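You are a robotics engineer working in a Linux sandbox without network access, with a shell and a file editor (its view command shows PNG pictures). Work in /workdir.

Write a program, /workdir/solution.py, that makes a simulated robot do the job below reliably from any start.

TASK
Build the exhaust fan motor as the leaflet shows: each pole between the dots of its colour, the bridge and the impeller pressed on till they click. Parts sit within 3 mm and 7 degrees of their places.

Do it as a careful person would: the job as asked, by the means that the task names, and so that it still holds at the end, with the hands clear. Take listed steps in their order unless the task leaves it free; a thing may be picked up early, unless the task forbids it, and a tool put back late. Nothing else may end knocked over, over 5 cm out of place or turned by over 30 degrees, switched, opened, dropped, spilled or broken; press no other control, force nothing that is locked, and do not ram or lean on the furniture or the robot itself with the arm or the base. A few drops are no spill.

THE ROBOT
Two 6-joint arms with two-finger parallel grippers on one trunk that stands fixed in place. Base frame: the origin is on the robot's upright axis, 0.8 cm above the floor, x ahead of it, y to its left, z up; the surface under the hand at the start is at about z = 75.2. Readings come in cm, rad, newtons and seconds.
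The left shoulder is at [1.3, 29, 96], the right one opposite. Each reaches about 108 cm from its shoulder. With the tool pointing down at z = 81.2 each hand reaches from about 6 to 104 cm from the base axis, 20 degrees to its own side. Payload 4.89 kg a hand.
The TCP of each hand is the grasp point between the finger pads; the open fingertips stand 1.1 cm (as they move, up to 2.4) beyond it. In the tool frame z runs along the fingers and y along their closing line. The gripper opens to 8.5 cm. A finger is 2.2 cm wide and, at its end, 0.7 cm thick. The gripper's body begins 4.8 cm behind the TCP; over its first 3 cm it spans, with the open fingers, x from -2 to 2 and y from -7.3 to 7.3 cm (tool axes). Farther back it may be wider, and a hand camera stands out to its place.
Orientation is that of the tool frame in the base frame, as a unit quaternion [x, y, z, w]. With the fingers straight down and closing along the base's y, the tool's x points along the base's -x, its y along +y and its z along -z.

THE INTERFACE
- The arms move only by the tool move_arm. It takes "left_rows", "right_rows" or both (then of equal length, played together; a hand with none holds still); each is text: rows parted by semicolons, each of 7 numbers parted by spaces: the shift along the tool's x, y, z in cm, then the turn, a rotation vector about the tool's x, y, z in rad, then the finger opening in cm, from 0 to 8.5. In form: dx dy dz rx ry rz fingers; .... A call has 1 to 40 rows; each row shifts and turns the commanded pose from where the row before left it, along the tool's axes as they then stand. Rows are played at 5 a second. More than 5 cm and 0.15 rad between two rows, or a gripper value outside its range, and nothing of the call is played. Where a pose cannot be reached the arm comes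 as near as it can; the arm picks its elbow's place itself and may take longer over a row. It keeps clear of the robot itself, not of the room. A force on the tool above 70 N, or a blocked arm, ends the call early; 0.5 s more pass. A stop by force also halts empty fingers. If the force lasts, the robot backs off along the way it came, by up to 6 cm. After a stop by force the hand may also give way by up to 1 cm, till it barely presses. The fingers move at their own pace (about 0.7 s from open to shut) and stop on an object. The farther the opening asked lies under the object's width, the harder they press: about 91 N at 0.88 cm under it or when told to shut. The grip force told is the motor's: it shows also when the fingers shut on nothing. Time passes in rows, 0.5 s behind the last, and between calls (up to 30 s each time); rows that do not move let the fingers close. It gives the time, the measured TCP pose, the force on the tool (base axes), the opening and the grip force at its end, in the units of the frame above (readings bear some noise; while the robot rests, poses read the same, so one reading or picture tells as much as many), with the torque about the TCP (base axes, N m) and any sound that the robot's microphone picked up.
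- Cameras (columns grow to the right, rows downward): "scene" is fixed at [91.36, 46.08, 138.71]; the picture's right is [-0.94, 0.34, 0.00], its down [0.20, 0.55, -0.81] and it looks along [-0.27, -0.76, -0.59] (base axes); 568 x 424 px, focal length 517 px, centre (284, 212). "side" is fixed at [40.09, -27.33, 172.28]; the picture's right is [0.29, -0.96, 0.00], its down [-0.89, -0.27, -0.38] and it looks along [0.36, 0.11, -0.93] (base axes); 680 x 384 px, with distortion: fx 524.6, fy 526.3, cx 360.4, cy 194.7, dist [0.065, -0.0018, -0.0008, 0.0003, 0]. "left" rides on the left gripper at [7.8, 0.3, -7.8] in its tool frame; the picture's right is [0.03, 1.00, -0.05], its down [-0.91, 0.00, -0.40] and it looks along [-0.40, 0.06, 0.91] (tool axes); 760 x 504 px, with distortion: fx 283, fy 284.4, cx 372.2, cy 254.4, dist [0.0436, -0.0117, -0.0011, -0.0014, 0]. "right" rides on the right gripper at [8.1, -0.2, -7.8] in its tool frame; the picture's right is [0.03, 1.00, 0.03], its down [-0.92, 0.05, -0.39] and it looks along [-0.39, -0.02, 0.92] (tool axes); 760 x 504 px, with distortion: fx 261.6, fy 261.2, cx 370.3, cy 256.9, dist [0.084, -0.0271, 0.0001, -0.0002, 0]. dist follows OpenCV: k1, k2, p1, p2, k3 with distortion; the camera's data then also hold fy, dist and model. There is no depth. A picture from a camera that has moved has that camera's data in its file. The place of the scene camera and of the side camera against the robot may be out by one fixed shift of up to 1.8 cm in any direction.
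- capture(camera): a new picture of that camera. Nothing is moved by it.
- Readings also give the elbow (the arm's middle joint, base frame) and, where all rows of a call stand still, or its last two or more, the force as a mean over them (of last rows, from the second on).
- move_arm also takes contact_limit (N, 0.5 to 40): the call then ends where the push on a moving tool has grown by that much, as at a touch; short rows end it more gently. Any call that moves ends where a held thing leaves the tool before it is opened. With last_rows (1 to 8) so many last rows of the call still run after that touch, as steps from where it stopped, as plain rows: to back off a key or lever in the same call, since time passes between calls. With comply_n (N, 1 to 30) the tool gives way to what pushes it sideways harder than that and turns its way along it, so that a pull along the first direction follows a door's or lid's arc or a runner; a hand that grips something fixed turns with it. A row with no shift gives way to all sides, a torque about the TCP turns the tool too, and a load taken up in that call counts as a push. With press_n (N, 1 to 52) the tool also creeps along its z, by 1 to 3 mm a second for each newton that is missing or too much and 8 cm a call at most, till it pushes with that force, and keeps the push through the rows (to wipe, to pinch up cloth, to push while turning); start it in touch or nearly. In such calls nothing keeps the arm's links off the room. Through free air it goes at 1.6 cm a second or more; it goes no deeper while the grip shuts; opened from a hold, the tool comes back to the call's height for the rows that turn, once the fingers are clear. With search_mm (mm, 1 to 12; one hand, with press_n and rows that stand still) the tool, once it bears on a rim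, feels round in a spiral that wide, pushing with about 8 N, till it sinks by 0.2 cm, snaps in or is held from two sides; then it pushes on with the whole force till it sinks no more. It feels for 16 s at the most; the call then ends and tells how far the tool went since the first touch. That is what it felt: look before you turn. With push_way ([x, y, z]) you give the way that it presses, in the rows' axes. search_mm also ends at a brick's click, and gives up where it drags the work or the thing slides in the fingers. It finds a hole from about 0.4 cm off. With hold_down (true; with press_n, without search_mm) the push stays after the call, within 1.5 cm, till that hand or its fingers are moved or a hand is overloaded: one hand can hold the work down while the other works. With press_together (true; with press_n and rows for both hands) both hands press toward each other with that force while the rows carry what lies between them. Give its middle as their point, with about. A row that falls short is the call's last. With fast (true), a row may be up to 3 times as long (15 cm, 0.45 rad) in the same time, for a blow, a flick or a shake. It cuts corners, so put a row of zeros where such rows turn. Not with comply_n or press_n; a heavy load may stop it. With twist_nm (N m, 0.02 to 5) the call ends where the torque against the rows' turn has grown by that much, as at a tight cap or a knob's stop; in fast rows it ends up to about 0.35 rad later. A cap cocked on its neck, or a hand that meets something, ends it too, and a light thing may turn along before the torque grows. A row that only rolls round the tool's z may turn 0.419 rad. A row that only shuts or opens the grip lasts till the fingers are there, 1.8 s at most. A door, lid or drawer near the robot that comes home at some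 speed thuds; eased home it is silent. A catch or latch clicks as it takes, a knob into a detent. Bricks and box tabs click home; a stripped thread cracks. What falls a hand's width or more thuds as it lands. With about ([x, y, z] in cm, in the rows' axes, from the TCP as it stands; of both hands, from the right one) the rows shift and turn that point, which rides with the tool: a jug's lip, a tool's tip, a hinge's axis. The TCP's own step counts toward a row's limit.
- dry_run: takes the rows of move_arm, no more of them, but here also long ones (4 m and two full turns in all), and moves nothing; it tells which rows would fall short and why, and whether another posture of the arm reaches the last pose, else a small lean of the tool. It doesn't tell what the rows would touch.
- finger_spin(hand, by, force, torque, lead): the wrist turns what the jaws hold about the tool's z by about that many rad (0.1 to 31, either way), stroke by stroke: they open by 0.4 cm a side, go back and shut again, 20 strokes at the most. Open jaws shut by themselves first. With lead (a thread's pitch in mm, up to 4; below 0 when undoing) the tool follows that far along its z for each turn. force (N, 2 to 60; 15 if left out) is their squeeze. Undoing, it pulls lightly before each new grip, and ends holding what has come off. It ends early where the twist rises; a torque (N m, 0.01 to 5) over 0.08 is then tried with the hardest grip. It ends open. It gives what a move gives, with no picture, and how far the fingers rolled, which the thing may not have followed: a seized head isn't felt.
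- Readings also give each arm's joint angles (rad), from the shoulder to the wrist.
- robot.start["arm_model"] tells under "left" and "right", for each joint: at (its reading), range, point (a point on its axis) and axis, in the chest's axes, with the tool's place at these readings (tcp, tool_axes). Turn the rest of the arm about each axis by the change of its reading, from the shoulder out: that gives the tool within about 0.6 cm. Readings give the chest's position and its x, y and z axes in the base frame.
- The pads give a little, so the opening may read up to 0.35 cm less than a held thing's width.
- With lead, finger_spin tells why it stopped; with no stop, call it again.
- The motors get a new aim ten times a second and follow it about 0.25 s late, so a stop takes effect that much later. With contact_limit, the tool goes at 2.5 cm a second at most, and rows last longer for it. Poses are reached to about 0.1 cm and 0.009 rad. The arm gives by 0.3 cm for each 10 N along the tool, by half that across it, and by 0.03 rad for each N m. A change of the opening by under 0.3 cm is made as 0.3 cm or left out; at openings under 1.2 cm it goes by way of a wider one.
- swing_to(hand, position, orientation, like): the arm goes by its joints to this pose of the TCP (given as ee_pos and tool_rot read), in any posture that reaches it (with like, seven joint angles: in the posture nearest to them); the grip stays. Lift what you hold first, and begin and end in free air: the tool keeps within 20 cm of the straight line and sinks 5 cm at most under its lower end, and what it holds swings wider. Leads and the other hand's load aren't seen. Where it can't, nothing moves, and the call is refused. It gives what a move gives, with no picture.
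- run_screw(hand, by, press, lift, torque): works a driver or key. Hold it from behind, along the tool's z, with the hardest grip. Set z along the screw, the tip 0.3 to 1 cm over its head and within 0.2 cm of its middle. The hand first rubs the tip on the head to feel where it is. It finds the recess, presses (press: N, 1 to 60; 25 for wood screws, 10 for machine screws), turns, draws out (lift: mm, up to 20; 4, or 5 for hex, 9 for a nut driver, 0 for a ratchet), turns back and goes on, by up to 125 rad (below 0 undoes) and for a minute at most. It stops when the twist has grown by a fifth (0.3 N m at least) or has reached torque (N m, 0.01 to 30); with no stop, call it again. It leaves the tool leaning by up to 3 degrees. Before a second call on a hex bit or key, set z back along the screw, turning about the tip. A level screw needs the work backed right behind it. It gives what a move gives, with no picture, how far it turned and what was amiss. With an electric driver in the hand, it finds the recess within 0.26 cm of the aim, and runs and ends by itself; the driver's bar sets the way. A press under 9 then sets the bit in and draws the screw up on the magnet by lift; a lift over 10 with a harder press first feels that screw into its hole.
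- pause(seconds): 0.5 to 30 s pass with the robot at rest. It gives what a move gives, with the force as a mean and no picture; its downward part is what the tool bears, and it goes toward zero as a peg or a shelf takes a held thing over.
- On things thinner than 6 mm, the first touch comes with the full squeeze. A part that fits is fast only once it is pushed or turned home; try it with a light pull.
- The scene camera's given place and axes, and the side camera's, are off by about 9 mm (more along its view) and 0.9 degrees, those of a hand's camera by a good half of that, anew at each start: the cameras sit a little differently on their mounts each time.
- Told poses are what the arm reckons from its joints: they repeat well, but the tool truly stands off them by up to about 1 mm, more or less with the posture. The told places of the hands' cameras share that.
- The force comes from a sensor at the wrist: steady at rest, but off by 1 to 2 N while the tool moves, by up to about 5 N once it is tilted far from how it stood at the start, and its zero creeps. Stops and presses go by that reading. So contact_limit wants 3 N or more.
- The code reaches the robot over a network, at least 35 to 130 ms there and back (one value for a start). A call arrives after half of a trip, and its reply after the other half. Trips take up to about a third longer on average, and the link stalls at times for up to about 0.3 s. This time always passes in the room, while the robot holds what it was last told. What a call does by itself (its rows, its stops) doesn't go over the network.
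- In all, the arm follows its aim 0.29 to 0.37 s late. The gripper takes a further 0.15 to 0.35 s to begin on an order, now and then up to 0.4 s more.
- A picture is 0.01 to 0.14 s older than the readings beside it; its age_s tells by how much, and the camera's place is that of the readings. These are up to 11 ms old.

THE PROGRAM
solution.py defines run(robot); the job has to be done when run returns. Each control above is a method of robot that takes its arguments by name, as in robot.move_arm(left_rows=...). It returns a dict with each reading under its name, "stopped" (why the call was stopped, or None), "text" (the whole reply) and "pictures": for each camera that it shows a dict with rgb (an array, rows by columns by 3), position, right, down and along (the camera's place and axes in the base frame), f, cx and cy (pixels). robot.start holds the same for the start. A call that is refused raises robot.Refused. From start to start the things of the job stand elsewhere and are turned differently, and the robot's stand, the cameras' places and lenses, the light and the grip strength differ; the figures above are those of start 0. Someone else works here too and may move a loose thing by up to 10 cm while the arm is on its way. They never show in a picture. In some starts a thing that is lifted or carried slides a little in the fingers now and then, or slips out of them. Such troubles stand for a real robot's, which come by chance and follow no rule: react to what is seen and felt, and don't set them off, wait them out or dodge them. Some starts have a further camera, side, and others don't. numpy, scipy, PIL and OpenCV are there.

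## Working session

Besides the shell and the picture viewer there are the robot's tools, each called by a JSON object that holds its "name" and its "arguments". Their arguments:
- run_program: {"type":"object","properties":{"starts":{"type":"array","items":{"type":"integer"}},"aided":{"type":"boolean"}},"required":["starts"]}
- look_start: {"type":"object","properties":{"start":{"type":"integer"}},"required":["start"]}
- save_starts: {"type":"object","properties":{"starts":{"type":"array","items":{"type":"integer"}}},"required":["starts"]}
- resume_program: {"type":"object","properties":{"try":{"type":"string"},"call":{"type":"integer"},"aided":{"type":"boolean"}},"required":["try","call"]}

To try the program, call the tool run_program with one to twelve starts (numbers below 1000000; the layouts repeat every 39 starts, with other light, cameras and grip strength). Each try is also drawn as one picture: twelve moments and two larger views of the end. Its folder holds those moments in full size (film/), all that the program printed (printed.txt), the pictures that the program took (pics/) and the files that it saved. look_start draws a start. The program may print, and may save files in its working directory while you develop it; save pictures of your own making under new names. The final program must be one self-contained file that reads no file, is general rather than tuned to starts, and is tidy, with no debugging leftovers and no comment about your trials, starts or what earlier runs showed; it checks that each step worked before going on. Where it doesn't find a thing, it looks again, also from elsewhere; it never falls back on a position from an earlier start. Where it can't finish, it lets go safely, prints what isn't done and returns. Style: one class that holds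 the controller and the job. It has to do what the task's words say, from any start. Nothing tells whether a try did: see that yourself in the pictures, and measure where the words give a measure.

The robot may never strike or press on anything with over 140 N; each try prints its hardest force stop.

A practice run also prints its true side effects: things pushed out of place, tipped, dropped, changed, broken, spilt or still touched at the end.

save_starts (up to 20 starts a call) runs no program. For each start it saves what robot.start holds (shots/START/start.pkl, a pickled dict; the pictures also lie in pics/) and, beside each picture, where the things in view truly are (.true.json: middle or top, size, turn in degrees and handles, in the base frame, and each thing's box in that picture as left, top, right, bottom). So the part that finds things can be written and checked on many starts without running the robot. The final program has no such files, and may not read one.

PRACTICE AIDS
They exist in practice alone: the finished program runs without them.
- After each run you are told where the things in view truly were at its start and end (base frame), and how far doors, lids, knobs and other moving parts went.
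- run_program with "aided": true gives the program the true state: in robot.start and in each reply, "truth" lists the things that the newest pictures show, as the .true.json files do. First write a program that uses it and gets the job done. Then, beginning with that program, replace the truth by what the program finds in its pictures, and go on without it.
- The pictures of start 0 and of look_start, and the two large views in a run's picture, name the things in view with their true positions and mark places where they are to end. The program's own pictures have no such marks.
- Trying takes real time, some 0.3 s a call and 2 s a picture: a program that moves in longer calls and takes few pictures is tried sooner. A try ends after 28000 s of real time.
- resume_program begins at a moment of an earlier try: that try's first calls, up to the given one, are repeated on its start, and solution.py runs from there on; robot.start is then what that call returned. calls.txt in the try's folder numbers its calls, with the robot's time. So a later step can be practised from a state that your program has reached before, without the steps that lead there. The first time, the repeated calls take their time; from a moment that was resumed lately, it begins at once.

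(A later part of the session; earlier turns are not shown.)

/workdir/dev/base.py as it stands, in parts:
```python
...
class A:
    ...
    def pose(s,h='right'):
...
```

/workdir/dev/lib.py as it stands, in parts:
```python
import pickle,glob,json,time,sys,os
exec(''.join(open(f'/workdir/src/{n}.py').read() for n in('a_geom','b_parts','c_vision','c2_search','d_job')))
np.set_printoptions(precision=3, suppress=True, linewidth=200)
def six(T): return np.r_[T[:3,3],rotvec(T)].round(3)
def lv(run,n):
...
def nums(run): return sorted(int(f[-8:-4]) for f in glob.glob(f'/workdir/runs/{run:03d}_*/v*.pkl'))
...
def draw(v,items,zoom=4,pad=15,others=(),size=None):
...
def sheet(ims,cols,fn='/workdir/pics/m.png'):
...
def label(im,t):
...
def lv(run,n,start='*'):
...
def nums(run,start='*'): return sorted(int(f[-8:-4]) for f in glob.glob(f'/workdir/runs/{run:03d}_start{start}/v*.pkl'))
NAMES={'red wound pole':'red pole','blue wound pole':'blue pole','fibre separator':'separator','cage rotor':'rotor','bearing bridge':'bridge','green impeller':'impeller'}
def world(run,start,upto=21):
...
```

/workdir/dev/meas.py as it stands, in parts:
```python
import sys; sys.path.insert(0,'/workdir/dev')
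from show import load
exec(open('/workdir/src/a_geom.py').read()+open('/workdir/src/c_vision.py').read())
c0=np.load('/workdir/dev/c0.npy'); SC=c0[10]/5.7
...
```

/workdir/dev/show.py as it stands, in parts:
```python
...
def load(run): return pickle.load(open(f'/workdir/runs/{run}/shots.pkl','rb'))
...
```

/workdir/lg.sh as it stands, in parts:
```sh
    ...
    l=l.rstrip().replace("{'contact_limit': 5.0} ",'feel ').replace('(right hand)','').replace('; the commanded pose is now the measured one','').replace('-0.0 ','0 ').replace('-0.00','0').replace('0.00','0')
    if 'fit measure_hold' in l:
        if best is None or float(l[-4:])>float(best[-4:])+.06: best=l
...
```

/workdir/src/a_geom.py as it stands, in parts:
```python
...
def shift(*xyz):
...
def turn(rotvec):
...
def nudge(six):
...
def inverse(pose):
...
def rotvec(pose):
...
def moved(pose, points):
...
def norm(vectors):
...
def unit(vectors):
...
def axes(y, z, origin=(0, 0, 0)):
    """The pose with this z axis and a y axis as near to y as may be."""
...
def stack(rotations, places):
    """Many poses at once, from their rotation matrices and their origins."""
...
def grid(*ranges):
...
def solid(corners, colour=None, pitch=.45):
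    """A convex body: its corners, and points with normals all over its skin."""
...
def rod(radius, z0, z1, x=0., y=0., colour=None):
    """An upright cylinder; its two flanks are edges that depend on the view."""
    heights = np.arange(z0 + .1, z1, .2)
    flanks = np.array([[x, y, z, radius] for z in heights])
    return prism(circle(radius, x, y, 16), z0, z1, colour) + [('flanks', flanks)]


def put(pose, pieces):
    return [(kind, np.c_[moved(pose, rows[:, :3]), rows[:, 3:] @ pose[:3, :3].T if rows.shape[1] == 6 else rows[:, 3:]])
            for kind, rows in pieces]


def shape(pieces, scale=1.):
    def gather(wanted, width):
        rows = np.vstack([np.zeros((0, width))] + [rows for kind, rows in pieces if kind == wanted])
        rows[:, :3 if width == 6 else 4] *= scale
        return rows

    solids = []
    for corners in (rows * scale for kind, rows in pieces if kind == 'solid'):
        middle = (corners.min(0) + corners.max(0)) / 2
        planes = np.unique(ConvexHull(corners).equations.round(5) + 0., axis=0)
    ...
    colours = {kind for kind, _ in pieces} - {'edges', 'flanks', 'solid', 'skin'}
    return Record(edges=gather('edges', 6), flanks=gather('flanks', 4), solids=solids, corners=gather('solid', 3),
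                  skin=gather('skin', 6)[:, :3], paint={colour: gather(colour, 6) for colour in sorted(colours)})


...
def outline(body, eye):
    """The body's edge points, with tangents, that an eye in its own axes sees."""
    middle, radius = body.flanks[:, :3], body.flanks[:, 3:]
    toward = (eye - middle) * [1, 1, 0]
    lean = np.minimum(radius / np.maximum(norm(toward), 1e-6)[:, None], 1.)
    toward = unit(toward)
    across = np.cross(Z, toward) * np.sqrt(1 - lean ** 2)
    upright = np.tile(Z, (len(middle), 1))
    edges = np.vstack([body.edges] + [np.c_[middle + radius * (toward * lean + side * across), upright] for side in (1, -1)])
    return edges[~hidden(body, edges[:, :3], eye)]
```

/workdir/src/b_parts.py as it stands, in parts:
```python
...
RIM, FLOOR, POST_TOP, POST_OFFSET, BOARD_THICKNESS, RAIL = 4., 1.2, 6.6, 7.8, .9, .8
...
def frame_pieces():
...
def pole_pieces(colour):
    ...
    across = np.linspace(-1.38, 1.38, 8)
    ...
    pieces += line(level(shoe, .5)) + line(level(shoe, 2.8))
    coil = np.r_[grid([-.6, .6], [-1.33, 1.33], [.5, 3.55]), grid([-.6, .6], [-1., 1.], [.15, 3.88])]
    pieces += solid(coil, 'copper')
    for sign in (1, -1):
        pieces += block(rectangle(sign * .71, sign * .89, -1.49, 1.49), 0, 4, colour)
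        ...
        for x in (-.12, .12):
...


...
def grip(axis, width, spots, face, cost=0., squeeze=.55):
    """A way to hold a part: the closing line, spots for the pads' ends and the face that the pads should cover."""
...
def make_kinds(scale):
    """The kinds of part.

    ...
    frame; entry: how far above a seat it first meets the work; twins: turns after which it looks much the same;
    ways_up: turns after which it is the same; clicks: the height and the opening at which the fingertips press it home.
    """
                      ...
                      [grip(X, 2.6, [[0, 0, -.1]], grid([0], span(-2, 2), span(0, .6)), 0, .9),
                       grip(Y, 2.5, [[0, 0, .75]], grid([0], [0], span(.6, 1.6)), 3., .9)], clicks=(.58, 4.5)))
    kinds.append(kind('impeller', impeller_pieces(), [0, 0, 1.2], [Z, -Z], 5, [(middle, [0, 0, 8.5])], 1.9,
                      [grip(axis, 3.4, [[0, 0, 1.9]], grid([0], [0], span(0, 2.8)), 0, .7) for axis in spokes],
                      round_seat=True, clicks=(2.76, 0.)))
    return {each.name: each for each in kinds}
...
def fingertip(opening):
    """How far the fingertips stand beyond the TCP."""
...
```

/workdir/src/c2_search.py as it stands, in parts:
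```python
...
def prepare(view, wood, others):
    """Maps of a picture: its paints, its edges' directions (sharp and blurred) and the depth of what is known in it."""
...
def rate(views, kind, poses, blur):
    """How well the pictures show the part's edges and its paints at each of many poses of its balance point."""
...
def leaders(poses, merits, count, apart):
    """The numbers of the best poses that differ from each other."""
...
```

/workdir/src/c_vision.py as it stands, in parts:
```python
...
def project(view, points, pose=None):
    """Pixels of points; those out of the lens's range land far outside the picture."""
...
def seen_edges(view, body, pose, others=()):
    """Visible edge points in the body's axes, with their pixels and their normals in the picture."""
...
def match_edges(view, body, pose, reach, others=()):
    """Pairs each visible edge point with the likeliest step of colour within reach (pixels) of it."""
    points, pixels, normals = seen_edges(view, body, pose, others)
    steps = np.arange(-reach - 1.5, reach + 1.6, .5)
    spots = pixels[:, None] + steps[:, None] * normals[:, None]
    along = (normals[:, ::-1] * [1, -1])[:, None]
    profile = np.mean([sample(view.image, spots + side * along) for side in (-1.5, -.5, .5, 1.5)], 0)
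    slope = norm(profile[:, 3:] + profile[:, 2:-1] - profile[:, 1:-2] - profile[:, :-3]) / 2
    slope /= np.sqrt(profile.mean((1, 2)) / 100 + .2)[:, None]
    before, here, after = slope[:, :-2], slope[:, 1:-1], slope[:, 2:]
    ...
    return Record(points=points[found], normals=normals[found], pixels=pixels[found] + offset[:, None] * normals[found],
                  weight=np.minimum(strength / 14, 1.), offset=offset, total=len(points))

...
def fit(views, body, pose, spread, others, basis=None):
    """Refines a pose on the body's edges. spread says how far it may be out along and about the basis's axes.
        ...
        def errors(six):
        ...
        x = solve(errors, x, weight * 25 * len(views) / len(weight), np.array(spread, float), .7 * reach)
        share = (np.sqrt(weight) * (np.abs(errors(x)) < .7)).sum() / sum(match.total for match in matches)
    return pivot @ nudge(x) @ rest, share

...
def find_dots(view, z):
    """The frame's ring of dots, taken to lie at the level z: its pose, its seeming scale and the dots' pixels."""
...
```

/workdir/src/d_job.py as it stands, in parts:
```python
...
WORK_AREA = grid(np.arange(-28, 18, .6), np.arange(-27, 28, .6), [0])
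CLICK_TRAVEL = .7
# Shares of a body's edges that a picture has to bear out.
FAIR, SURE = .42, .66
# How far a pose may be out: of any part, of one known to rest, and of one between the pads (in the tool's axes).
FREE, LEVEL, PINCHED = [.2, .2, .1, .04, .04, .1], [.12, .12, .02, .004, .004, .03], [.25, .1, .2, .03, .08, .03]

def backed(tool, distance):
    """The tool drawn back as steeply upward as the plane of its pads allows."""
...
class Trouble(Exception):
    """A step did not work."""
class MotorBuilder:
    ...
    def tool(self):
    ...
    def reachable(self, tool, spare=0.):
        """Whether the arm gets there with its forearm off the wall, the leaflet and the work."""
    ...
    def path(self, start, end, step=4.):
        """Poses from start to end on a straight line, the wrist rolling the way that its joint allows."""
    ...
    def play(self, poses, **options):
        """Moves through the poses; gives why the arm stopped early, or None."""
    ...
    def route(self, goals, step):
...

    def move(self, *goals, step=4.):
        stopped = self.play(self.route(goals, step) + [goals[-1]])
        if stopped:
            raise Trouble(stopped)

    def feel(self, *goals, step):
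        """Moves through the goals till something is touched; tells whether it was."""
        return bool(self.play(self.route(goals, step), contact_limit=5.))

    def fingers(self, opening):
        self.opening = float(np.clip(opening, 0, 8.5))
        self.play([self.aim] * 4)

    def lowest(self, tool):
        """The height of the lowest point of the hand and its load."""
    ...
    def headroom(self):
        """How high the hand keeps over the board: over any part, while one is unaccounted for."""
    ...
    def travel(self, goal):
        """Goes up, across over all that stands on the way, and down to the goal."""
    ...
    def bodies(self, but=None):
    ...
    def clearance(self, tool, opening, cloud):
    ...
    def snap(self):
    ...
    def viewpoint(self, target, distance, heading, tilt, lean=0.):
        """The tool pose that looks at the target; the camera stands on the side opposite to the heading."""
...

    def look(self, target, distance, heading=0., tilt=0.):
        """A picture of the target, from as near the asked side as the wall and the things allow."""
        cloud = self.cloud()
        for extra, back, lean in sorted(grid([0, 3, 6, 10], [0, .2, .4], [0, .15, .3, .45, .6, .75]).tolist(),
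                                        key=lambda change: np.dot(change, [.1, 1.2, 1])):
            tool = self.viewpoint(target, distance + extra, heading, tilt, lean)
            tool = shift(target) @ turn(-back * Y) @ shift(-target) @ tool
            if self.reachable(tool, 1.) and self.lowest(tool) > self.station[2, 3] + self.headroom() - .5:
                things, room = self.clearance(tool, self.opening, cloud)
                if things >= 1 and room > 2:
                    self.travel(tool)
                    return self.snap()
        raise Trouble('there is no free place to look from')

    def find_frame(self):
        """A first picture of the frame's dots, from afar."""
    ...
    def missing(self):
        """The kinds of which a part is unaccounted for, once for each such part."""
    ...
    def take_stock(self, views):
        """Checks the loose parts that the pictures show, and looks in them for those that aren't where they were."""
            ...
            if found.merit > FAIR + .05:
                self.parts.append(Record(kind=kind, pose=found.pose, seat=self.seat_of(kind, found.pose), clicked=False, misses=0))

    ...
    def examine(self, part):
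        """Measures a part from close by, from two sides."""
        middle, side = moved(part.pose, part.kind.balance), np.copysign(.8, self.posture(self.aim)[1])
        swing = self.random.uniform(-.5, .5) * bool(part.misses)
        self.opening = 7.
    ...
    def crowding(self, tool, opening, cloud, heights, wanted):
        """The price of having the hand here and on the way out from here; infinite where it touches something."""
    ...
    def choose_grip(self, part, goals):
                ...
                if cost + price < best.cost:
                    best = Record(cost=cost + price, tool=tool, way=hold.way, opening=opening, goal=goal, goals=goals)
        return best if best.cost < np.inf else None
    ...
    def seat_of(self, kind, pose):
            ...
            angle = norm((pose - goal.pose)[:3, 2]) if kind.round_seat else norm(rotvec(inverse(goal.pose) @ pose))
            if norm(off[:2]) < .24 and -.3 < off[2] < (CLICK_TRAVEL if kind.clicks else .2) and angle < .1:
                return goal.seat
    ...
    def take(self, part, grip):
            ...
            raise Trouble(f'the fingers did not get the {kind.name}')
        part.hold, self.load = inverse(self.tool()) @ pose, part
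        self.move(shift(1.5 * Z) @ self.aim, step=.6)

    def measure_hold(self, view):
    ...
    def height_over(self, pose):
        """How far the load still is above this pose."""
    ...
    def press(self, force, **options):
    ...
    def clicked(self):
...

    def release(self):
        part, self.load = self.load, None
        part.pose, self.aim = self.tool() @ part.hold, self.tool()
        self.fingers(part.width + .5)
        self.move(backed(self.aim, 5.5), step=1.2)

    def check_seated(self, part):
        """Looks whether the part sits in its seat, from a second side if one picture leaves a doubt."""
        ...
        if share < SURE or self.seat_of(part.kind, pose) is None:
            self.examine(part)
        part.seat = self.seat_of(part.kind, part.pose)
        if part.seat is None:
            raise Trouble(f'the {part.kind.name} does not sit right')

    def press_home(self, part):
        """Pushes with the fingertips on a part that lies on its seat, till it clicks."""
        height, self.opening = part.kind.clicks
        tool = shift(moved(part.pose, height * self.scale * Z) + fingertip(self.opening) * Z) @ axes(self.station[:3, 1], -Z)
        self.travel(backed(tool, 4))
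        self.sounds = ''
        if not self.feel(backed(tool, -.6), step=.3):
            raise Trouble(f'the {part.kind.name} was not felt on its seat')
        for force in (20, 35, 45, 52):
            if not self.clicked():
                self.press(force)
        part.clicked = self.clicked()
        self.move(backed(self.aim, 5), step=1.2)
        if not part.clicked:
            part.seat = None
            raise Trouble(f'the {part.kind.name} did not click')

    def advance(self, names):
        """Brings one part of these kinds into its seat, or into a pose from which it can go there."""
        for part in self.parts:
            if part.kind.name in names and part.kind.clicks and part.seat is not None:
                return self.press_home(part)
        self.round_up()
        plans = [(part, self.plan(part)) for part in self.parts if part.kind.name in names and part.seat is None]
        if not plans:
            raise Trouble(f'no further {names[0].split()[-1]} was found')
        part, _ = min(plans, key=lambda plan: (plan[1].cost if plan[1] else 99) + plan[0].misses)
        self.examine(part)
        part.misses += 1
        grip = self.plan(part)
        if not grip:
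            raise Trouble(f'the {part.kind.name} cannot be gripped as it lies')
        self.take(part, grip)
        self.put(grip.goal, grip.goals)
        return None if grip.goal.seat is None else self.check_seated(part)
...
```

```bash
cd /workdir && cp -r src src_bak8 && python3 - <<'E'
import re
def sub(fn,a,b,n=1):
    s=open(fn).read(); assert s.count(a)>=1,(fn,a); open(fn,'w').write(s.replace(a,b) if n==0 else s.replace(a,b,n))
g='src/a_geom.py'
sub(g,"flanks = np.array([[x, y, z, radius] for z in heights])","flanks = np.array([[x, y, z, 0, 0, radius] for z in heights])")
sub(g,"""    return [(kind, np.c_[moved(pose, rows[:, :3]), rows[:, 3:] @ pose[:3, :3].T if rows.shape[1] == 6 else rows[:, 3:]])
            for kind, rows in pieces]""","""    return [(kind, moved(pose, rows) if kind == 'solid' else np.c_[moved(pose, rows[:, :3]), rows[:, 3:] @ pose[:3, :3].T])
            for kind, rows in pieces]""")
sub(g,"rows[:, :3 if width == 6 else 4] *= scale","rows[:, :6 if wanted == 'flanks' else 3] *= scale")
sub(g,"gather('flanks', 4)","gather('flanks', 6)")
sub(g,"""    middle, radius = body.flanks[:, :3], body.flanks[:, 3:]
    toward = (eye - middle) * [1, 1, 0]
    lean = np.minimum(radius / np.maximum(norm(toward), 1e-6)[:, None], 1.)
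    toward = unit(toward)
    across = np.cross(Z, toward) * np.sqrt(1 - lean ** 2)
    upright = np.tile(Z, (len(middle), 1))
    edges = np.vstack([body.edges] + [np.c_[middle + radius * (toward * lean + side * across), upright] for side in (1, -1)])
""","""    middle, axis, radius = body.flanks[:, :3], unit(body.flanks[:, 3:]), norm(body.flanks[:, 3:])[:, None]
    across = np.cross(axis, eye - middle)
    lean = np.minimum(radius / np.maximum(norm(across), 1e-6)[:, None], 1.)
    toward, across = unit(np.cross(across, axis)) * lean, unit(across) * np.sqrt(1 - lean ** 2)
    edges = np.vstack([body.edges] + [np.c_[middle + radius * (toward + side * across), axis] for side in (1, -1)])
""")
b='src/b_parts.py'
sub(b,"""    coil = np.r_[grid([-.6, .6], [-1.33, 1.33], [.5, 3.55]), grid([-.6, .6], [-1., 1.], [.15, 3.88])]
    pieces += solid(coil, 'copper')
""","""    coil = np.r_[grid([-.6, .6], [-1.38, 1.38], [.4, 3.6]), grid([-.6, .6], [-1.1, 1.1], [.12, 3.88])]
    pieces += solid(coil, 'copper')
    pieces += [('flanks', grid([-.5, -.38, -.26, .26, .38, .5], [-.9, .9], [.6, 3.4], [.48], [0], [0]))]
""")
v='src/c_vision.py'
sub(v,"""    \"\"\"Pairs each visible edge point with the likeliest step of colour within reach (pixels) of it.\"\"\"
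    points, pixels, normals = seen_edges(view, body, pose, others)
""","""    \"\"\"Pairs each visible edge point with the likeliest step of colour within reach (pixels) of it.

    A point is worth more, the fewer edges run the way that its own does.
    \"\"\"
    points, pixels, normals = seen_edges(view, body, pose, others)
    worth = (normals @ np.linalg.inv(normals.T @ normals + (.04 * len(points) + 1) * np.eye(2)) * normals).sum(1)
    worth *= len(points) / max(worth.sum(), 1e-9)
""")
sub(v,"offset=offset, total=len(points))","worth=worth[found], total=len(points))")
sub(v,"""        share = (np.sqrt(weight) * (np.abs(errors(x)) < .7)).sum() / sum(match.total for match in matches)
""","""        worth = np.sqrt(weight) * np.concatenate([match.worth for match in matches])
        share = worth[np.abs(errors(x)) < .7].sum() / sum(match.total for match in matches)
""")
E
cat > dev/t13.py <<'E'
from lib import *
ims=[]
SP=[.06,.08,.1,.012,.02,.012]
for start in (2,23,31):
  kinds=None
  for n in nums(8,start):
    if (start,n) in((2,136),(31,34),(31,36),(31,41),(31,47),(31,53),(31,94),(31,96),(23,187)): continue
    v=lv(8,n,start); p=[p for p in v.parts if p['load']]
    if not p: continue
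    p=p[0]; kinds=kinds or make_kinds(v.me['scale']); k=kinds[p['kind']]; H=p['hold']
    others=[(shape(frame_pieces(),v.me['scale']),v.me['frame'])]
    # centre the hold
    R=H[:3,:3]
    if k.round_seat: a=unit(Y-R[:,2]*R[1,2])
    else: i=np.abs(R[1,:2]).argmax(); a=R[:,i]*np.sign(R[1,i])
    pad=moved(inverse(H),2*Z); spot=moved(H,pad[2]*Z)
    H=shift(spot*[1,0,1])@turn(np.cross(a,Y))@shift(-spot)@H
    pads=v.tool@shift(1.8*Z); down=unit(-(H@inverse(p['pose']))[:3,2]*[1,0,1])
    R=[]
    for sl in(0,.25,.5,.75):
        R.append(max((fit([v],k.body,v.tool@shift(down*sl+y*Y)@H,SP,others,pads) for y in(-.08,.08)),key=lambda e:e[1]))
    b=int(np.argmax([r[1]-.02*i for i,r in enumerate(R)]))
    D=inverse(pads)@R[b][0]@inverse(v.tool@H)@pads
    c=k.body.corners; c=moved(R[b][0],(c.min(0)+c.max(0))/2*[0,0,1]+('pole' in k.name)*.43*X)
    t=min((t for t in v.truth if NAMES.get(t['name'])==p['kind']),key=lambda t:norm(np.array(t['centre'])-c))
    print(start,n,k.name,[round(float(r[1]),2) for r in R],six(D).round(2),'err',((np.array(t['centre'])-c)@v.tool[:3,:3]).round(2))
    if (start,n) in ((31,32),(2,48),(2,64),(23,84),(23,32),(31,89)): ims.append(label(draw(v,[(k.body,R[b][0])],zoom=3.5,pad=12)[::-1,::-1],f'{start} {n}'))
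sheet(ims,3)
E
cd dev; python3 t13.py
```

```text
2 32 blue pole [0.63, 0.51, 0.45, 0.49] [-0.01 -0.01 -0.02 -0.01 -0.   -0.  ] err [0.05 0.02 0.03]
2 48 blue pole [0.61, 0.48, 0.49, 0.51] [ 0.   -0.   -0.01 -0.01 -0.    0.  ] err [ 0.08  0.05 -0.03]
2 64 red pole [0.52, 0.36, 0.31, 0.36] [ 0.   -0.02 -0.02  0.01 -0.   -0.  ] err [-0.01  0.01 -0.04]
2 80 red pole [0.6, 0.45, 0.42, 0.48] [ 0.    0.04  0.   -0.01  0.    0.  ] err [ 0.03  0.04 -0.04]
2 102 blue pole [0.66, 0.58, 0.58, 0.51] [ 0.01 -0.02 -0.01  0.    0.   -0.  ] err [0.03 0.03 0.02]
2 118 separator [1.0, 0.85, 0.82, 0.81] [ 0.02 -0.02  0.04  0.    0.01 -0.  ] err [0.03 0.04 0.04]
2 134 separator [0.79, 0.83, 0.6, 0.54] [-0.04 -0.01  0.16 -0.   -0.   -0.01] err [ 0.09 -0.03 -0.13]
2 158 separator [0.83, 0.69, 0.64, 0.68] [ 0.   -0.   -0.01 -0.   -0.   -0.01] err [-0.   -0.03  0.03]
2 174 separator [0.81, 0.69, 0.69, 0.71] [-0.02  0.01 -0.04 -0.   -0.   -0.01] err [0.04 0.02 0.14]
2 190 separator [0.94, 0.64, 0.47, 0.43] [-0.02 -0.    0.   -0.    0.    0.  ] err [ 0.08 -0.05  0.04]
2 205 separator [0.9, 0.66, 0.65, 0.77] [-0.02 -0.   -0.03  0.   -0.01 -0.  ] err [ 0.01 -0.02 -0.02]
2 221 rotor [0.86, 0.55, 0.57, 0.42] [-0.01 -0.02 -0.06 -0.    0.   -0.  ] err [ 0.03 -0.01  0.04]
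2 237 bridge [0.86, 0.82, 0.27, 0.26] [-0.   -0.    0.02  0.   -0.    0.01] err [ 0.04 -0.03  0.03]
2 256 impeller [0.68, 0.6, 0.25, 0.27] [ 0.02 -0.05 -0.01 -0.    0.   -0.02] err [-0.05 -0.11  0.03]
23 32 blue pole [0.62, 0.64, 0.5, 0.45] [ 0.01  0.    0.01 -0.    0.    0.  ] err [ 0.09 -0.01  0.26]
23 52 blue pole [0.66, 0.56, 0.53, 0.49] [ 0.    0.01 -0.02  0.    0.   -0.  ] err [ 0.13 -0.02  0.1 ]
23 68 red pole [0.7, 0.48, 0.41, 0.41] [-0.    0.03  0.01 -0.   -0.    0.  ] err [0.06 0.02 0.08]
23 84 red pole [0.66, 0.45, 0.44, 0.44] [-0.    0.01  0.    0.01 -0.   -0.  ] err [0.02 0.06 0.07]
23 118 separator [0.73, 0.7, 0.67, 0.7] [ 0.01  0.01  0.02 -0.    0.    0.  ] err [ 0.07 -0.03  0.07]
23 134 separator [1.0, 0.6, 0.59, 0.71] [-0.  0. -0.  0. -0. -0.] err [ 0.08 -0.01  0.1 ]
23 150 separator [1.0, 0.87, 0.67, 0.68] [ 0.01  0.01  0.02 -0.   -0.    0.  ] err [0.04 0.09 0.05]
23 166 separator [0.86, 0.68, 0.62, 0.66] [-0.01  0.05 -0.01  0.01 -0.   -0.  ] err [ 0.04 -0.02  0.13]
23 182 rotor [0.64, 0.54, 0.49, 0.43] [ 0.    0.06  0.01  0.   -0.01  0.  ] err [ 0.13  0.02 -0.01]
23 203 bridge [0.89, 0.79, 0.35, 0.38] [-0.    0.01 -0.02 -0.    0.    0.  ] err [ 0.11 -0.06  0.09]
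23 231 impeller [0.76, 0.58, 0.18, 0.27] [ 0.02  0.   -0.01 -0.    0.    0.  ] err [ 0.07 -0.12  0.03]
31 32 red pole [0.66, 0.62, 0.48, 0.47] [ 0.01  0.03  0.01  0.01  0.   -0.  ] err [ 0.1   0.04 -0.06]
31 73 red pole [0.68, 0.49, 0.42, 0.42] [-0.01  0.03  0.01 -0.   -0.    0.  ] err [ 0.05 -0.01 -0.1 ]
31 89 blue pole [0.53, 0.61, 0.6, 0.53] [-0.01  0.03  0.28  0.01 -0.    0.  ] err [ 0.06  0.03 -0.02]
31 112 blue pole [0.63, 0.44, 0.35, 0.39] [-0.02  0.04 -0.02 -0.01 -0.    0.  ] err [ 0.12 -0.06 -0.05]
31 152 red pole [0.72, 0.61, 0.41, 0.37] [-0.02  0.03 -0.04  0.   -0.    0.  ] err [-0.01  0.01  0.  ]
```

View /workdir/pics/m.png

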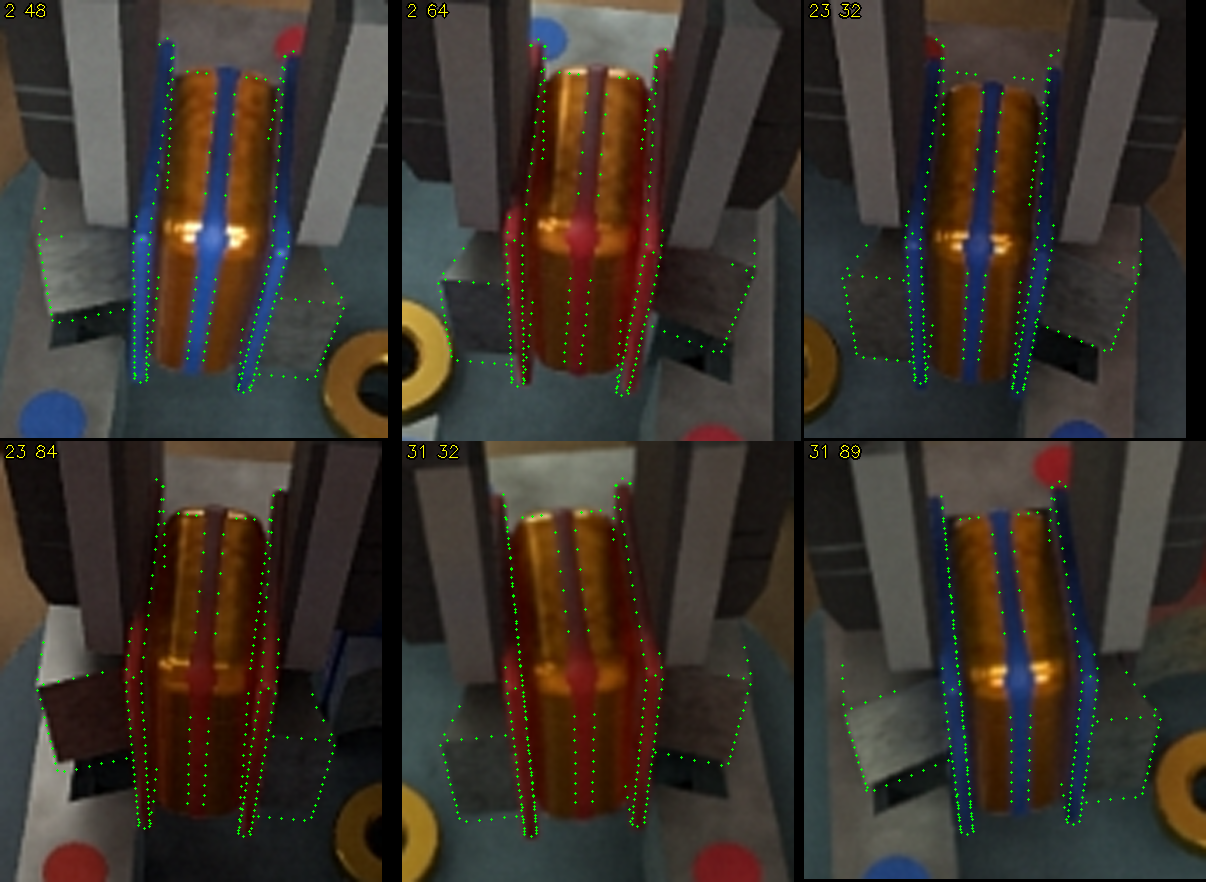

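```bash
cd /workdir && cat > dev/ed.py <<'E'
def sub(fn,a,b,n=1):
    fn='/workdir/src/'+fn+'.py'
    s=open(fn).read(); assert s.count(a)==1 or n==0,(fn,s.count(a),a); open(fn,'w').write(s.replace(a,b))
def method(fn,name,text):
    import re
    fn='/workdir/src/'+fn+'.py'; s=open(fn).read()
    m=re.search(r'^( *)def '+name+r'\(.*?(?=^\n*\1(?:def |# ---)|^\n*class |\Z)',s,re.S|re.M); assert m,name
    open(fn,'w').write(s[:m.start()]+text.strip('\n')+'\n'*bool(text)+s[m.end()+(not text):])
E
python3 - <<'E'
import sys; sys.path.insert(0,'/workdir/dev')
from ed import *
sub('b_parts',"[-1.38, 1.38], [.4, 3.6]), grid([-.6, .6], [-1.1, 1.1], [.12, 3.88])]","[-1.35, 1.35], [.45, 3.55]), grid([-.6, .6], [-1.05, 1.05], [.14, 3.86])]")
sub('b_parts',"[-.9, .9], [.6, 3.4], [.48]","[-1, 1], [.5, 3.5], [.41]")
sub('b_parts',"clicks=(.58, 4.5)","clicks=[0, 2.8, .58]")
sub('b_parts',"clicks=(2.76, 0.)","clicks=[0, 0, 2.76]")
sub('b_parts',"clicks: the height and the opening at which the fingertips press it home.","clicks: the spot on which the fingertips press it home.")
J='d_job'
sub(J,"CLICK_TRAVEL = .7\n","# A part that bears within this height of its seat has found its way in.\nENTERED = .75\n")
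sub(J,"(CLICK_TRAVEL if kind.clicks else .2)","(ENTERED if kind.clicks else .2)")
sub(J,"[.25, .1, .2, .03, .08, .03]","[.06, .06, .1, .012, .02, .012]")
method(J,'move','''
    def move(self, *goals, step=4.):
        """Moves through the goals in free air. A push leaves the arm's own aim off the tool: that is made up for here."""
        for _ in range(2):
            stopped = self.play(self.route(goals, step) + [goals[-1]])
            if stopped:
                raise Trouble(stopped)
            off, goals = inverse(self.aim) @ self.tool(), goals[-1:]
            arrived = norm(off[:3, 3]) < .25
            self.aim = self.aim @ nudge(np.r_[off[:3, 3], rotvec(off)] * (.4 if arrived else 1))
            if arrived:
                break
''')
method(J,'look','''
    def look(self, target, distance, heading=0., tilt=0.):
        """A picture of the target, from as near the asked side as the wall and the things allow."""
        cloud = self.cloud()
        changes = grid([0, 3, 6, 10], [0, .2, .4], [0, .15, .3, .45, .6, .75, -.2, -.4], [0, .5, -.5])
        for extra, back, lean, swing in changes[np.argsort(np.abs(changes) @ [.1, 1.2, 1, 2.5])]:
            tool = self.viewpoint(target, distance + extra, heading + swing, tilt, lean)
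            tool = shift(target) @ turn(-back * Y) @ shift(-target) @ tool
            if self.reachable(tool, 1.) and self.lowest(tool) > self.station[2, 3] + self.headroom() - .5:
                things, room = self.clearance(tool, self.opening, cloud)
                if things >= 1 and room > 2:
                    self.travel(tool)
                    return self.snap()
        raise Trouble('there is no free place to look from')
''')
sub(J,"""        part.hold, self.load = inverse(self.tool()) @ pose, part
        self.move(shift(1.5 * Z) @ self.aim, step=.6)
""","""        off = inverse(self.tool()) @ tool
        part.hold = nudge(np.r_[off[:3, 3], rotvec(off)] * [1, 0, 1, 0, 1, 0]) @ hold
        part.down, self.load = -tool[2, :3], part
        self.move(shift(1.5 * Z) @ self.aim, step=.6)
""")
method(J,'measure_hold','''
    def measure_hold(self, view, in_doubt):
        """Finds how the load sits in the fingers. It may have slid the way that its weight pulled; if in doubt, any way."""
        part, others, pads = self.load, self.bodies(), view.tool @ shift(1.8 * Z)
        kind, known = part.kind, view.tool @ part.hold
        pulls = [part.down, -view.tool[2, :3]][:1 + (norm(part.down + view.tool[2, :3]) > .3)]
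        starts = [(known, 0.)] + [(view.tool @ shift(length * unit(pull * [1, 0, 1])) @ part.hold, .08 * length)
                                  for pull in pulls for length in np.arange(.2, 1.3, .2)]
        if in_doubt:
            prepare(view, self.wood, others)
            x, z, angle = grid(np.arange(-.9, 1, .1), np.arange(-.9, 1, .1), np.arange(-.3, .31, .03)).T
            slides = stack(Rotation.from_rotvec(np.outer(angle, Y)).as_matrix(), np.c_[x, 0 * x, z])
            tried = pads @ slides @ inverse(pads) @ known
            price = .04 + .1 * np.hypot(x, z) + .4 * np.abs(angle)
            merits = np.dot([1, .45], rate([view], kind, tried @ shift(kind.balance), 1.)) - price
            starts += [(tried[k], price[k]) for k in leaders(tried, merits, 8, .25)]
        fits = [(*fit([view], kind.body, start, PINCHED, others, pads), price) for start, price in starts]
        pose, share, _ = max(fits, key=lambda entry: entry[1] - entry[2])
        if share > FAIR:
            part.hold = inverse(view.tool) @ pose
        elif not in_doubt:
            self.measure_hold(view, True)
        else:
            raise Trouble(f'the {kind.name} was not made out between the fingers')
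''')
method(J,'line_up','''
    def line_up(self, goal, in_doubt):
        """Brings the load just over the goal, by sight; gives the goal's pose as seen."""
        part = self.load
        over = shift((goal.entry + 1.2) * Z) @ goal.pose @ inverse(part.hold)
        if norm((over - self.aim)[:2, 3]) < 1 and norm(rotvec(inverse(over) @ self.aim)) < .1:
            self.move(over, step=1.)
        else:
            self.travel(over)
        view = self.snap()
        self.measure_hold(view, in_doubt)
        if self.crowding(goal.pose @ inverse(part.hold), part.width, self.cloud(), (0,), 0) == np.inf:
            raise Trouble(f'the {part.kind.name} slid too far in the fingers')
        others = self.bodies()[1:] + [(part.kind.body, view.tool @ part.hold)]
        frame, share = fit([view], self.frame_body, self.frame, [.08, .08, .04, .002, .002, .004], others)
        seen = frame @ inverse(self.frame) @ goal.pose if share > FAIR and goal.seat is not None else goal.pose
        self.move(shift((goal.entry + .5) * Z) @ seen @ inverse(part.hold))
        return seen
''')
method(J,'put','''
    def put(self, goal):
        """Lowers the load into the goal till it bears, presses on it if it clicks, and lets it go."""
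        part, kind, into_seat = self.load, self.load.kind, goal.seat is not None
        for attempt in range(4):
            seat, self.sounds = self.line_up(goal, attempt > 1), ''
            self.feel(shift(-.7 * Z) @ seat @ inverse(part.hold), step=.15)
            if self.height_over(seat) > ENTERED and into_seat and attempt:
                self.press(9, search_mm=1 + attempt)
                self.press(2)
            if self.height_over(seat) <= ENTERED:
                break
            self.move(shift((goal.entry + .8 - self.height_over(seat)) * Z) @ self.aim, step=.5)
        else:
            raise Trouble(f'the {kind.name} does not go in')
        if into_seat and (kind.clicks or self.height_over(seat) > .15):
            for force in (10, 20, 30) if kind.clicks else (8,):
                if not self.clicked():
                    self.press(force)
            self.press(2)
        part.clicked = into_seat and self.clicked()
        self.release()
''')
method(J,'release','''
    def release(self):
        part, self.load = self.load, None
        part.pose = self.tool() @ part.hold
        self.fingers(part.width + .5)
        self.move(backed(self.aim, 5.5), step=1.2)
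''')
method(J,'press_home','''
    def press_home(self, part):
        """Pushes with the shut fingertips on a part that lies on its seat, till it clicks."""
        spot = part.pose[:3, 3] + self.station[:3, :3] @ part.kind.clicks * self.scale
        tool = axes(self.station[:3, 0], -Z, spot + fingertip(0) * Z)
        self.travel(backed(tool, 5))
        self.fingers(0)
        self.sounds = ''
        self.feel(backed(tool, -.6), step=.3)
        if abs(self.tool()[2, 3] - tool[2, 3]) > .45:
            part.seat = None
            raise Trouble(f'the {part.kind.name} was not felt on its seat')
        for force in (25, 35, 44, 52):
            if not self.clicked():
                self.press(force)
        for _ in range(4):
            if not self.clicked() and norm(np.array(self.state['right_ft_force'])) < 61:
                self.play([backed(self.aim, -.15)] * 3)
        part.clicked = self.clicked()
        self.press(2)
        self.move(backed(self.aim, 5), step=1.2)
        if not part.clicked:
            part.seat = None
            raise Trouble(f'the {part.kind.name} did not click')
''')
sub(J,"""        self.examine(part)
        part.misses += 1
""","""        part.misses += 1
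        self.examine(part)
""")
sub(J,"swing = self.random.uniform(-.5, .5) * bool(part.misses)","swing = self.random.uniform(-.5, .5) * (part.misses > 1)")
sub(J,"part.misses","part.tries",0); sub(J,"plan[0].misses","plan[0].tries"); sub(J,"misses=0","tries=0")
sub(J,"self.put(grip.goal, grip.goals)","self.put(grip.goal)")
sub(J,", goal=goal, goals=goals)",", goal=goal)")
E
cd dev; python3 t13.py | grep pole; cat t8.py
```

```text
2 32 blue pole [0.6, 0.49, 0.43, 0.48] [-0.01 -0.01 -0.   -0.01 -0.   -0.  ] err [0.05 0.02 0.02]
2 48 blue pole [0.57, 0.42, 0.45, 0.45] [ 0.01  0.01  0.   -0.01 -0.    0.  ] err [ 0.08  0.04 -0.04]
2 64 red pole [0.47, 0.31, 0.34, 0.32] [-0.01 -0.   -0.    0.   -0.   -0.  ] err [ 0.   -0.02 -0.06]
2 80 red pole [0.52, 0.44, 0.37, 0.36] [ 0.    0.04  0.01 -0.01 -0.    0.  ] err [ 0.03  0.04 -0.05]
2 102 blue pole [0.65, 0.54, 0.5, 0.51] [ 0.02 -0.02  0.02  0.    0.   -0.  ] err [ 0.03  0.03 -0.01]
23 32 blue pole [0.62, 0.58, 0.51, 0.43] [ 0.01 -0.    0.01 -0.    0.    0.  ] err [ 0.08 -0.01  0.26]
23 52 blue pole [0.6, 0.48, 0.49, 0.51] [ 0.    0.01 -0.01  0.   -0.   -0.  ] err [ 0.13 -0.02  0.09]
23 68 red pole [0.61, 0.48, 0.41, 0.38] [-0.    0.01  0.01 -0.   -0.    0.  ] err [0.06 0.03 0.08]
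23 84 red pole [0.61, 0.46, 0.42, 0.38] [-0.01  0.01  0.    0.01 -0.   -0.  ] err [0.03 0.06 0.07]
31 32 red pole [0.65, 0.56, 0.46, 0.44] [ 0.02  0.03  0.03  0.01  0.   -0.  ] err [ 0.09  0.04 -0.08]
31 73 red pole [0.63, 0.53, 0.42, 0.39] [-0.01  0.03 -0.   -0.   -0.    0.  ] err [ 0.06 -0.01 -0.09]
31 89 blue pole [0.54, 0.56, 0.64, 0.54] [-0.04  0.01  0.46  0.   -0.01  0.  ] err [ 0.11  0.05 -0.2 ]
31 112 blue pole [0.59, 0.49, 0.36, 0.35] [-0.02  0.04 -0.01 -0.01 -0.    0.  ] err [ 0.13 -0.06 -0.05]
31 152 red pole [0.7, 0.63, 0.49, 0.34] [-0.03  0.03 -0.04  0.   -0.    0.  ] err [-0.    0.01  0.01]
from lib import *
def desc(s,p,g):
    if not g: return 'NONE'
    e=g.goal.pose@inverse(p.pose)@g.tool
    return f"c{g.cost:.1f} w{g.way.width:.1f} o{g.opening:.1f} tip{moved(inverse(p.pose)@g.tool,2.3*Z).round(1)} t{np.degrees(np.arccos(-g.tool[2,2])):.0f}/{np.degrees(np.arccos(-e[2,2])):.0f} r{s.posture(g.tool)[1]:.1f}/{s.posture(e)[1]:.1f}"
if __name__=='__main__':
  for st in map(int,sys.argv[1:]):
    s,V=world(7,st); t=time.time(); s.take_stock(V); print(st,'missing',[k.name for k in s.missing()],f'{time.time()-t:.0f}s')
    for step in STEPS:
        while True:
            t=time.time(); pl=[(p,s.choose_grip(p,s.seat_goals(p.kind))) for p in s.parts if p.kind.name in step and p.seat is None]
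            if not pl: break
            p,g=min(pl,key=lambda x:x[1].cost if x[1] else 99)
            if not g or g.cost>2 and (p.kind.name!="impeller" or g.cost>3): print('  ',p.kind.name,desc(s,p,g),f'{time.time()-t:.0f}s')
            if not g: g=Record(goal=s.seat_goals(p.kind)[0])
            p.pose,p.seat=g.goal.pose,g.goal.seat
```

```bash
cd /workdir/dev && cat > t15.py <<'E'
from lib import *
rows=[]
for start in (2,23,31):
  kinds=None
  for who,nm,ns,P0,P,sh in pickle.load(open(f'/workdir/runs/008_start{start}/fits.pkl','rb')):
    if 'pole' not in nm or sh<.72 or who=='measure_hold': continue
    for n in ns:
      v=lv(8,n,start); sc=v.me['scale']; kinds=kinds or make_kinds(sc); b=kinds[nm].body
      b2=Record(**vars(b)); b2.edges=b.edges[:0]
      m=match_edges(v,b2,P,4)
      for q,nr,px,w in zip(m.points,m.normals,m.pixels,m.weight):
        if w<.9: continue
        c=np.array([q[0],np.sign(q[1])*sc,(2+1.5*np.sign(q[2]-2))*sc]); o=unit(q-c)
        a,bb=project(v,moved(P,np.array([q,q+.1*o]))); d=.1*((px-a)@nr)/((bb-a)@nr)
        rows.append((np.degrees(np.arcsin(o[2])),d))
rows=np.array(rows)
for a in range(-90,90,15):
    r=rows[(rows[:,0]>a)&(rows[:,0]<a+15),1]
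    if len(r)>5: print(a+7,len(r),np.percentile(r,[25,50,75]).round(2))
E
python3 t15.py
```

```text
-83 6 [0.05 0.08 0.1 ]
-53 6 [-0.07 -0.05 -0.03]
-38 38 [-0.07 -0.03 -0.01]
-23 227 [-0.17 -0.07 -0.02]
-8 163 [-0.04 -0.01  0.02]
7 89 [-0.08 -0.04 -0.01]
22 130 [-0.07 -0.04 -0.01]
37 166 [-0.06 -0.04 -0.01]
52 38 [-0.04 -0.02 -0.  ]
67 15 [-0.05 -0.02 -0.  ]
```

```bash
cd /workdir/dev && python3 - <<'E'
from ed import *
sub('b_parts',"[-1.35, 1.35], [.45, 3.55]), grid([-.6, .6], [-1.05, 1.05], [.14, 3.86])]","[-1.32, 1.32], [.48, 3.52]), grid([-.6, .6], [-1., 1.], [.17, 3.83])]")
sub('b_parts',"[.5, 3.5], [.41]","[.5, 3.5], [.37]")
E
python3 t13.py | grep pole | cut -c1-100
cat > t16.py <<'E'
from lib import *
for st in map(int,sys.argv[1:]):
    s,V=world(7,st); t=time.time(); M=[]
    f=s.find
    def g(k,v):
        r=f(k,v); M.append(r.merit); return r
    s.find=g; s.take_stock(V); t=time.time()-t
    truth=[x for v in V for x in v.truth or []]; out=[]
    for p,m in zip(s.parts,[m for m in M if m>FAIR+.05]):
        c=p.kind.body.corners; c=moved(p.pose,(c.min(0)+c.max(0))/2*[0,0,1]+('pole' in p.kind.name)*.43*X)
        e=min(norm(np.array(x['centre'])-c) for x in truth if NAMES.get(x['name'])==p.kind.name)
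        out.append(f'{p.kind.name[:3]} {m:.2f}'+(f' ERR{e:.1f}' if e>.25 else ''))
    print(st,f'{t:.0f}s',' '.join(out),'missing',[k.name for k in s.missing()],'| false',[round(float(f(s.kinds[k],V).merit),2) for k in('red pole','separator','rotor')],flush=True)
E
export OMP_NUM_THREADS=1 OPENBLAS_NUM_THREADS=1; (python3 t16.py 2 3 31 24 > /tmp/a.txt 2>&1 &) ; python3 t16.py 35 12 18 23; sleep 30; cat /tmp/a.txt
```

```text
2 32 blue pole [0.63, 0.5, 0.41, 0.49] [-0.01 -0.01 -0.   -0.01 -0.   -0.  ] err [0.05 0.02 0.02]
2 48 blue pole [0.61, 0.42, 0.46, 0.45] [ 0.   -0.   -0.   -0.01 -0.    0.  ] err [ 0.08  0.05 -0.03
2 64 red pole [0.49, 0.32, 0.3, 0.31] [ 0.   -0.02 -0.    0.01 -0.   -0.  ] err [-0.01  0.01 -0.06]
2 80 red pole [0.55, 0.43, 0.4, 0.39] [ 0.    0.04  0.02 -0.01  0.    0.  ] err [ 0.02  0.03 -0.05]
2 102 blue pole [0.71, 0.56, 0.52, 0.45] [ 0.02 -0.02  0.02 -0.    0.    0.  ] err [ 0.03  0.04 -0. 
23 32 blue pole [0.61, 0.61, 0.51, 0.43] [ 0.01  0.    0.01 -0.    0.    0.  ] err [ 0.08 -0.01  0.2
23 52 blue pole [0.61, 0.48, 0.52, 0.49] [0.01 0.   0.   0.   0.   0.  ] err [ 0.12 -0.01  0.08]
23 68 red pole [0.64, 0.49, 0.43, 0.37] [-0.    0.03  0.02 -0.   -0.    0.  ] err [0.06 0.02 0.07]
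23 84 red pole [0.63, 0.44, 0.41, 0.39] [-0.    0.01  0.01  0.01 -0.   -0.  ] err [0.02 0.06 0.07]
31 32 red pole [0.64, 0.62, 0.45, 0.43] [ 0.02  0.03  0.02  0.01  0.   -0.  ] err [ 0.09  0.03 -0.07
31 73 red pole [0.65, 0.56, 0.42, 0.4] [-0.01  0.03 -0.01 -0.   -0.    0.  ] err [ 0.06 -0.01 -0.08]
31 89 blue pole [0.5, 0.59, 0.63, 0.51] [-0.04  0.02  0.44  0.   -0.01  0.  ] err [ 0.11  0.04 -0.18
31 112 blue pole [0.6, 0.49, 0.36, 0.37] [-0.01  0.04 -0.01 -0.01 -0.    0.  ] err [ 0.12 -0.06 -0.0
31 152 red pole [0.78, 0.66, 0.41, 0.39] [-0.03  0.03 -0.05  0.   -0.01  0.  ] err [0.   0.01 0.02]
Traceback (most recent call last):
  File "/workdir/dev/t16.py", line 8, in <module>
    truth=[x for v in V for x in v.truth or []]; out=[]
                                 ^^^^^^^
AttributeError: 'types.SimpleNamespace' object has no attribute 'truth'Traceback (most recent call last):
  File "/workdir/dev/t16.py", line 8, in <module>
    truth=[x for v in V for x in v.truth or []]; out=[]
                                 ^^^^^^^
AttributeError: 'types.SimpleNamespace' object has no attribute 'truth'
```

```bash
cd /workdir/dev && ls ../shots/2 ../shots/2/pics | head -20 | tr '\n' ' '; python3 - <<'E'
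s=open('t16.py').read()
s=s.replace("[x for v in V for x in v.truth or []]","[x for f_ in glob.glob(f'/workdir/shots/{st}/pics/*.true.json') for x in (lambda j:j if isinstance(j,list) else j['things'])(json.load(open(f_)))]")
open('t16.py','w').write(s)
E
export OMP_NUM_THREADS=1 OPENBLAS_NUM_THREADS=1; (python3 t16.py 2 3 31 24 > /tmp/a.txt 2>&1 &) ; python3 t16.py 35 12 18 23; sleep 30; cat /tmp/a.txt
```

```text
../shots/2: pics start.pkl  ../shots/2/pics: 000_left.json 000_left.png 000_left.true.json 000_right.json 000_right.png 000_right.true.json 000_scene.json 000_scene.png 000_scene.true.json 000_side.json 000_side.png 000_side.true.json 35 46s red 0.69 red 0.63 blu 0.69 blu 0.65 imp 0.87 bri 0.82 sep 0.80 sep 0.79 sep 0.76 sep 0.73 rot 0.68 missing [] | false [0.52, 0.54, 0.3]
12 38s red 0.77 red 0.72 blu 0.75 blu 0.70 imp 0.88 bri 0.87 sep 0.85 sep 0.83 sep 0.77 sep 0.71 rot 0.79 missing [] | false [0.37, 0.52, 0.41]
18 40s red 0.78 red 0.77 blu 0.80 blu 0.75 imp 0.90 bri 0.91 sep 0.92 sep 0.90 sep 0.87 sep 0.84 rot 0.77 missing [] | false [0.32, 0.43, 0.44]
23 31s red 0.80 red 0.77 blu 0.77 blu 0.75 imp 0.90 ERR0.3 bri 0.92 sep 0.85 sep 0.84 sep 0.75 sep 0.70 rot 0.68 missing [] | false [0.35, 0.5, 0.34]
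2 32s red 0.75 red 0.73 blu 0.82 blu 0.78 imp 0.91 bri 0.92 sep 0.89 sep 0.88 sep 0.91 sep 0.87 rot 0.79 missing [] | false [0.51, 0.61, 0.44]
3 51s red 0.68 ERR0.4 red 0.68 ERR0.4 blu 0.73 ERR0.4 blu 0.69 ERR0.4 imp 0.79 ERR0.5 bri 0.83 ERR0.4 sep 0.81 ERR0.4 sep 0.78 ERR0.4 sep 0.82 ERR0.4 sep 0.78 ERR0.4 rot 0.62 ERR0.5 missing [] | false [0.4, 0.45, 0.34]
31 42s red 0.77 red 0.74 blu 0.74 blu 0.72 imp 0.88 ERR0.3 bri 0.89 sep 0.85 sep 0.82 sep 0.87 sep 0.75 rot 0.62 ERR0.3 missing [] | false [0.31, 0.58, 0.33]
24 29s red 0.68 red 0.66 blu 0.72 blu 0.70 imp 0.87 bri 0.86 sep 0.75 sep 0.80 sep 0.79 sep 0.75 rot 0.71 missing [] | false [0.36, 0.57, 0.29]
```

```bash
cd /workdir/dev && cat > t17.py <<'E'
from lib import *
for st in (2,3,31,24,35,12,18,29,10,23):
    s,V=world(7,st)
    truth=[x for f_ in glob.glob(f'/workdir/shots/{st}/pics/*.true.json') for x in (lambda j:j if isinstance(j,list) else j['things'])(json.load(open(f_)))]
    t=[x for x in truth if 'frame' in x['name']][0]
    print(st,(moved(s.frame,3.76*s.scale*Z)-t['centre']).round(2),round(s.scale,3),t['size'],six(s.mount),len([v for v in V if find_dots(v,s.frame[2,3]+RIM)]),len(V))
E
python3 t17.py
```

```text
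2 [ 0.01 -0.04  0.09] 1.001 [18.0, 18.0, 7.6] [ 0.621  0.003  0.088 -0.001 -0.003 -0.008] 8 10Traceback (most recent call last):
  File "/workdir/dev/t17.py", line 5, in <module>
    t=[x for x in truth if 'frame' in x['name']][0]
      ~~~~~~~~~~~~~~~~~~~~~~~~~~~~~~~~~~~~~~~~~~^^^
IndexError: list index out of range
```

```bash
cd /workdir/dev && sed -i "s/    t=\[x for x in truth if 'frame' in x\['name'\]\]\[0\]/    t=([x for x in truth if 'frame' in x['name']]+[dict(centre=[0,0,0],size=0)])[0]/" t17.py && python3 t17.py; ls ../runs/007_start3 | head -30 | tr '\n' ' '; grep -rh frame ../runs/007_start3/*.txt | head -3
```

```text
2 [ 0.01 -0.04  0.09] 1.001 [18.0, 18.0, 7.6] [ 0.621  0.003  0.088 -0.001 -0.003 -0.008] 8 10
3 [ 80.85 -27.14  80.05] 0.972 0 [-0.137  0.053  0.752 -0.005  0.002  0.01 ] 7 10
31 [ 63.44 -36.25  80.37] 1.027 0 [ 0.375 -0.054 -0.141 -0.005  0.011  0.01 ] 8 10
24 [ 67.46 -33.83  80.65] 0.986 0 [ 0.015  0.145 -0.343 -0.003  0.001  0.001] 9 10
35 [-0.04 -0.03 -0.07] 1.022 [18.4, 18.4, 7.8] [-0.035 -0.612  0.488  0.002  0.    -0.006] 8 10
12 [ 82.26 -33.18  80.95] 0.968 0 [ 0.607  0.113  0.427  0.008  0.002 -0.003] 8 10
18 [ 74.2  -35.57  80.86] 0.979 0 [-0.073  0.321  0.041 -0.001  0.003  0.003] 7 10
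29 [ 69.19 -47.68  80.62] 1.03 0 [-0.142  0.034  0.89  -0.011 -0.003  0.002] 9 10
10 [ 73.6  -29.5   81.48] 1.023 0 [ 0.23  -0.252 -0.247 -0.011  0.003 -0.01 ] 8 10
23 [ 72.98 -39.86  80.06] 1.032 0 [-0.326 -0.332 -0.537  0.006 -0.009  0.01 ] 9 10
cal.pkl calls.txt film film.png pics printed.txt solution.py v0003.pkl v0005.pkl v0007.pkl v0009.pkl v0011.pkl v0013.pkl v0015.pkl v0017.pkl v0019.pkl v0021.pkl mount [-0.137  0.053  0.752 -0.005  0.002  0.01 ] frame [ 80.845 -27.135  76.396   0.      0.001   0.093] 0.972 [0.972] ['blue', 'red', 'blue', 'red']
```

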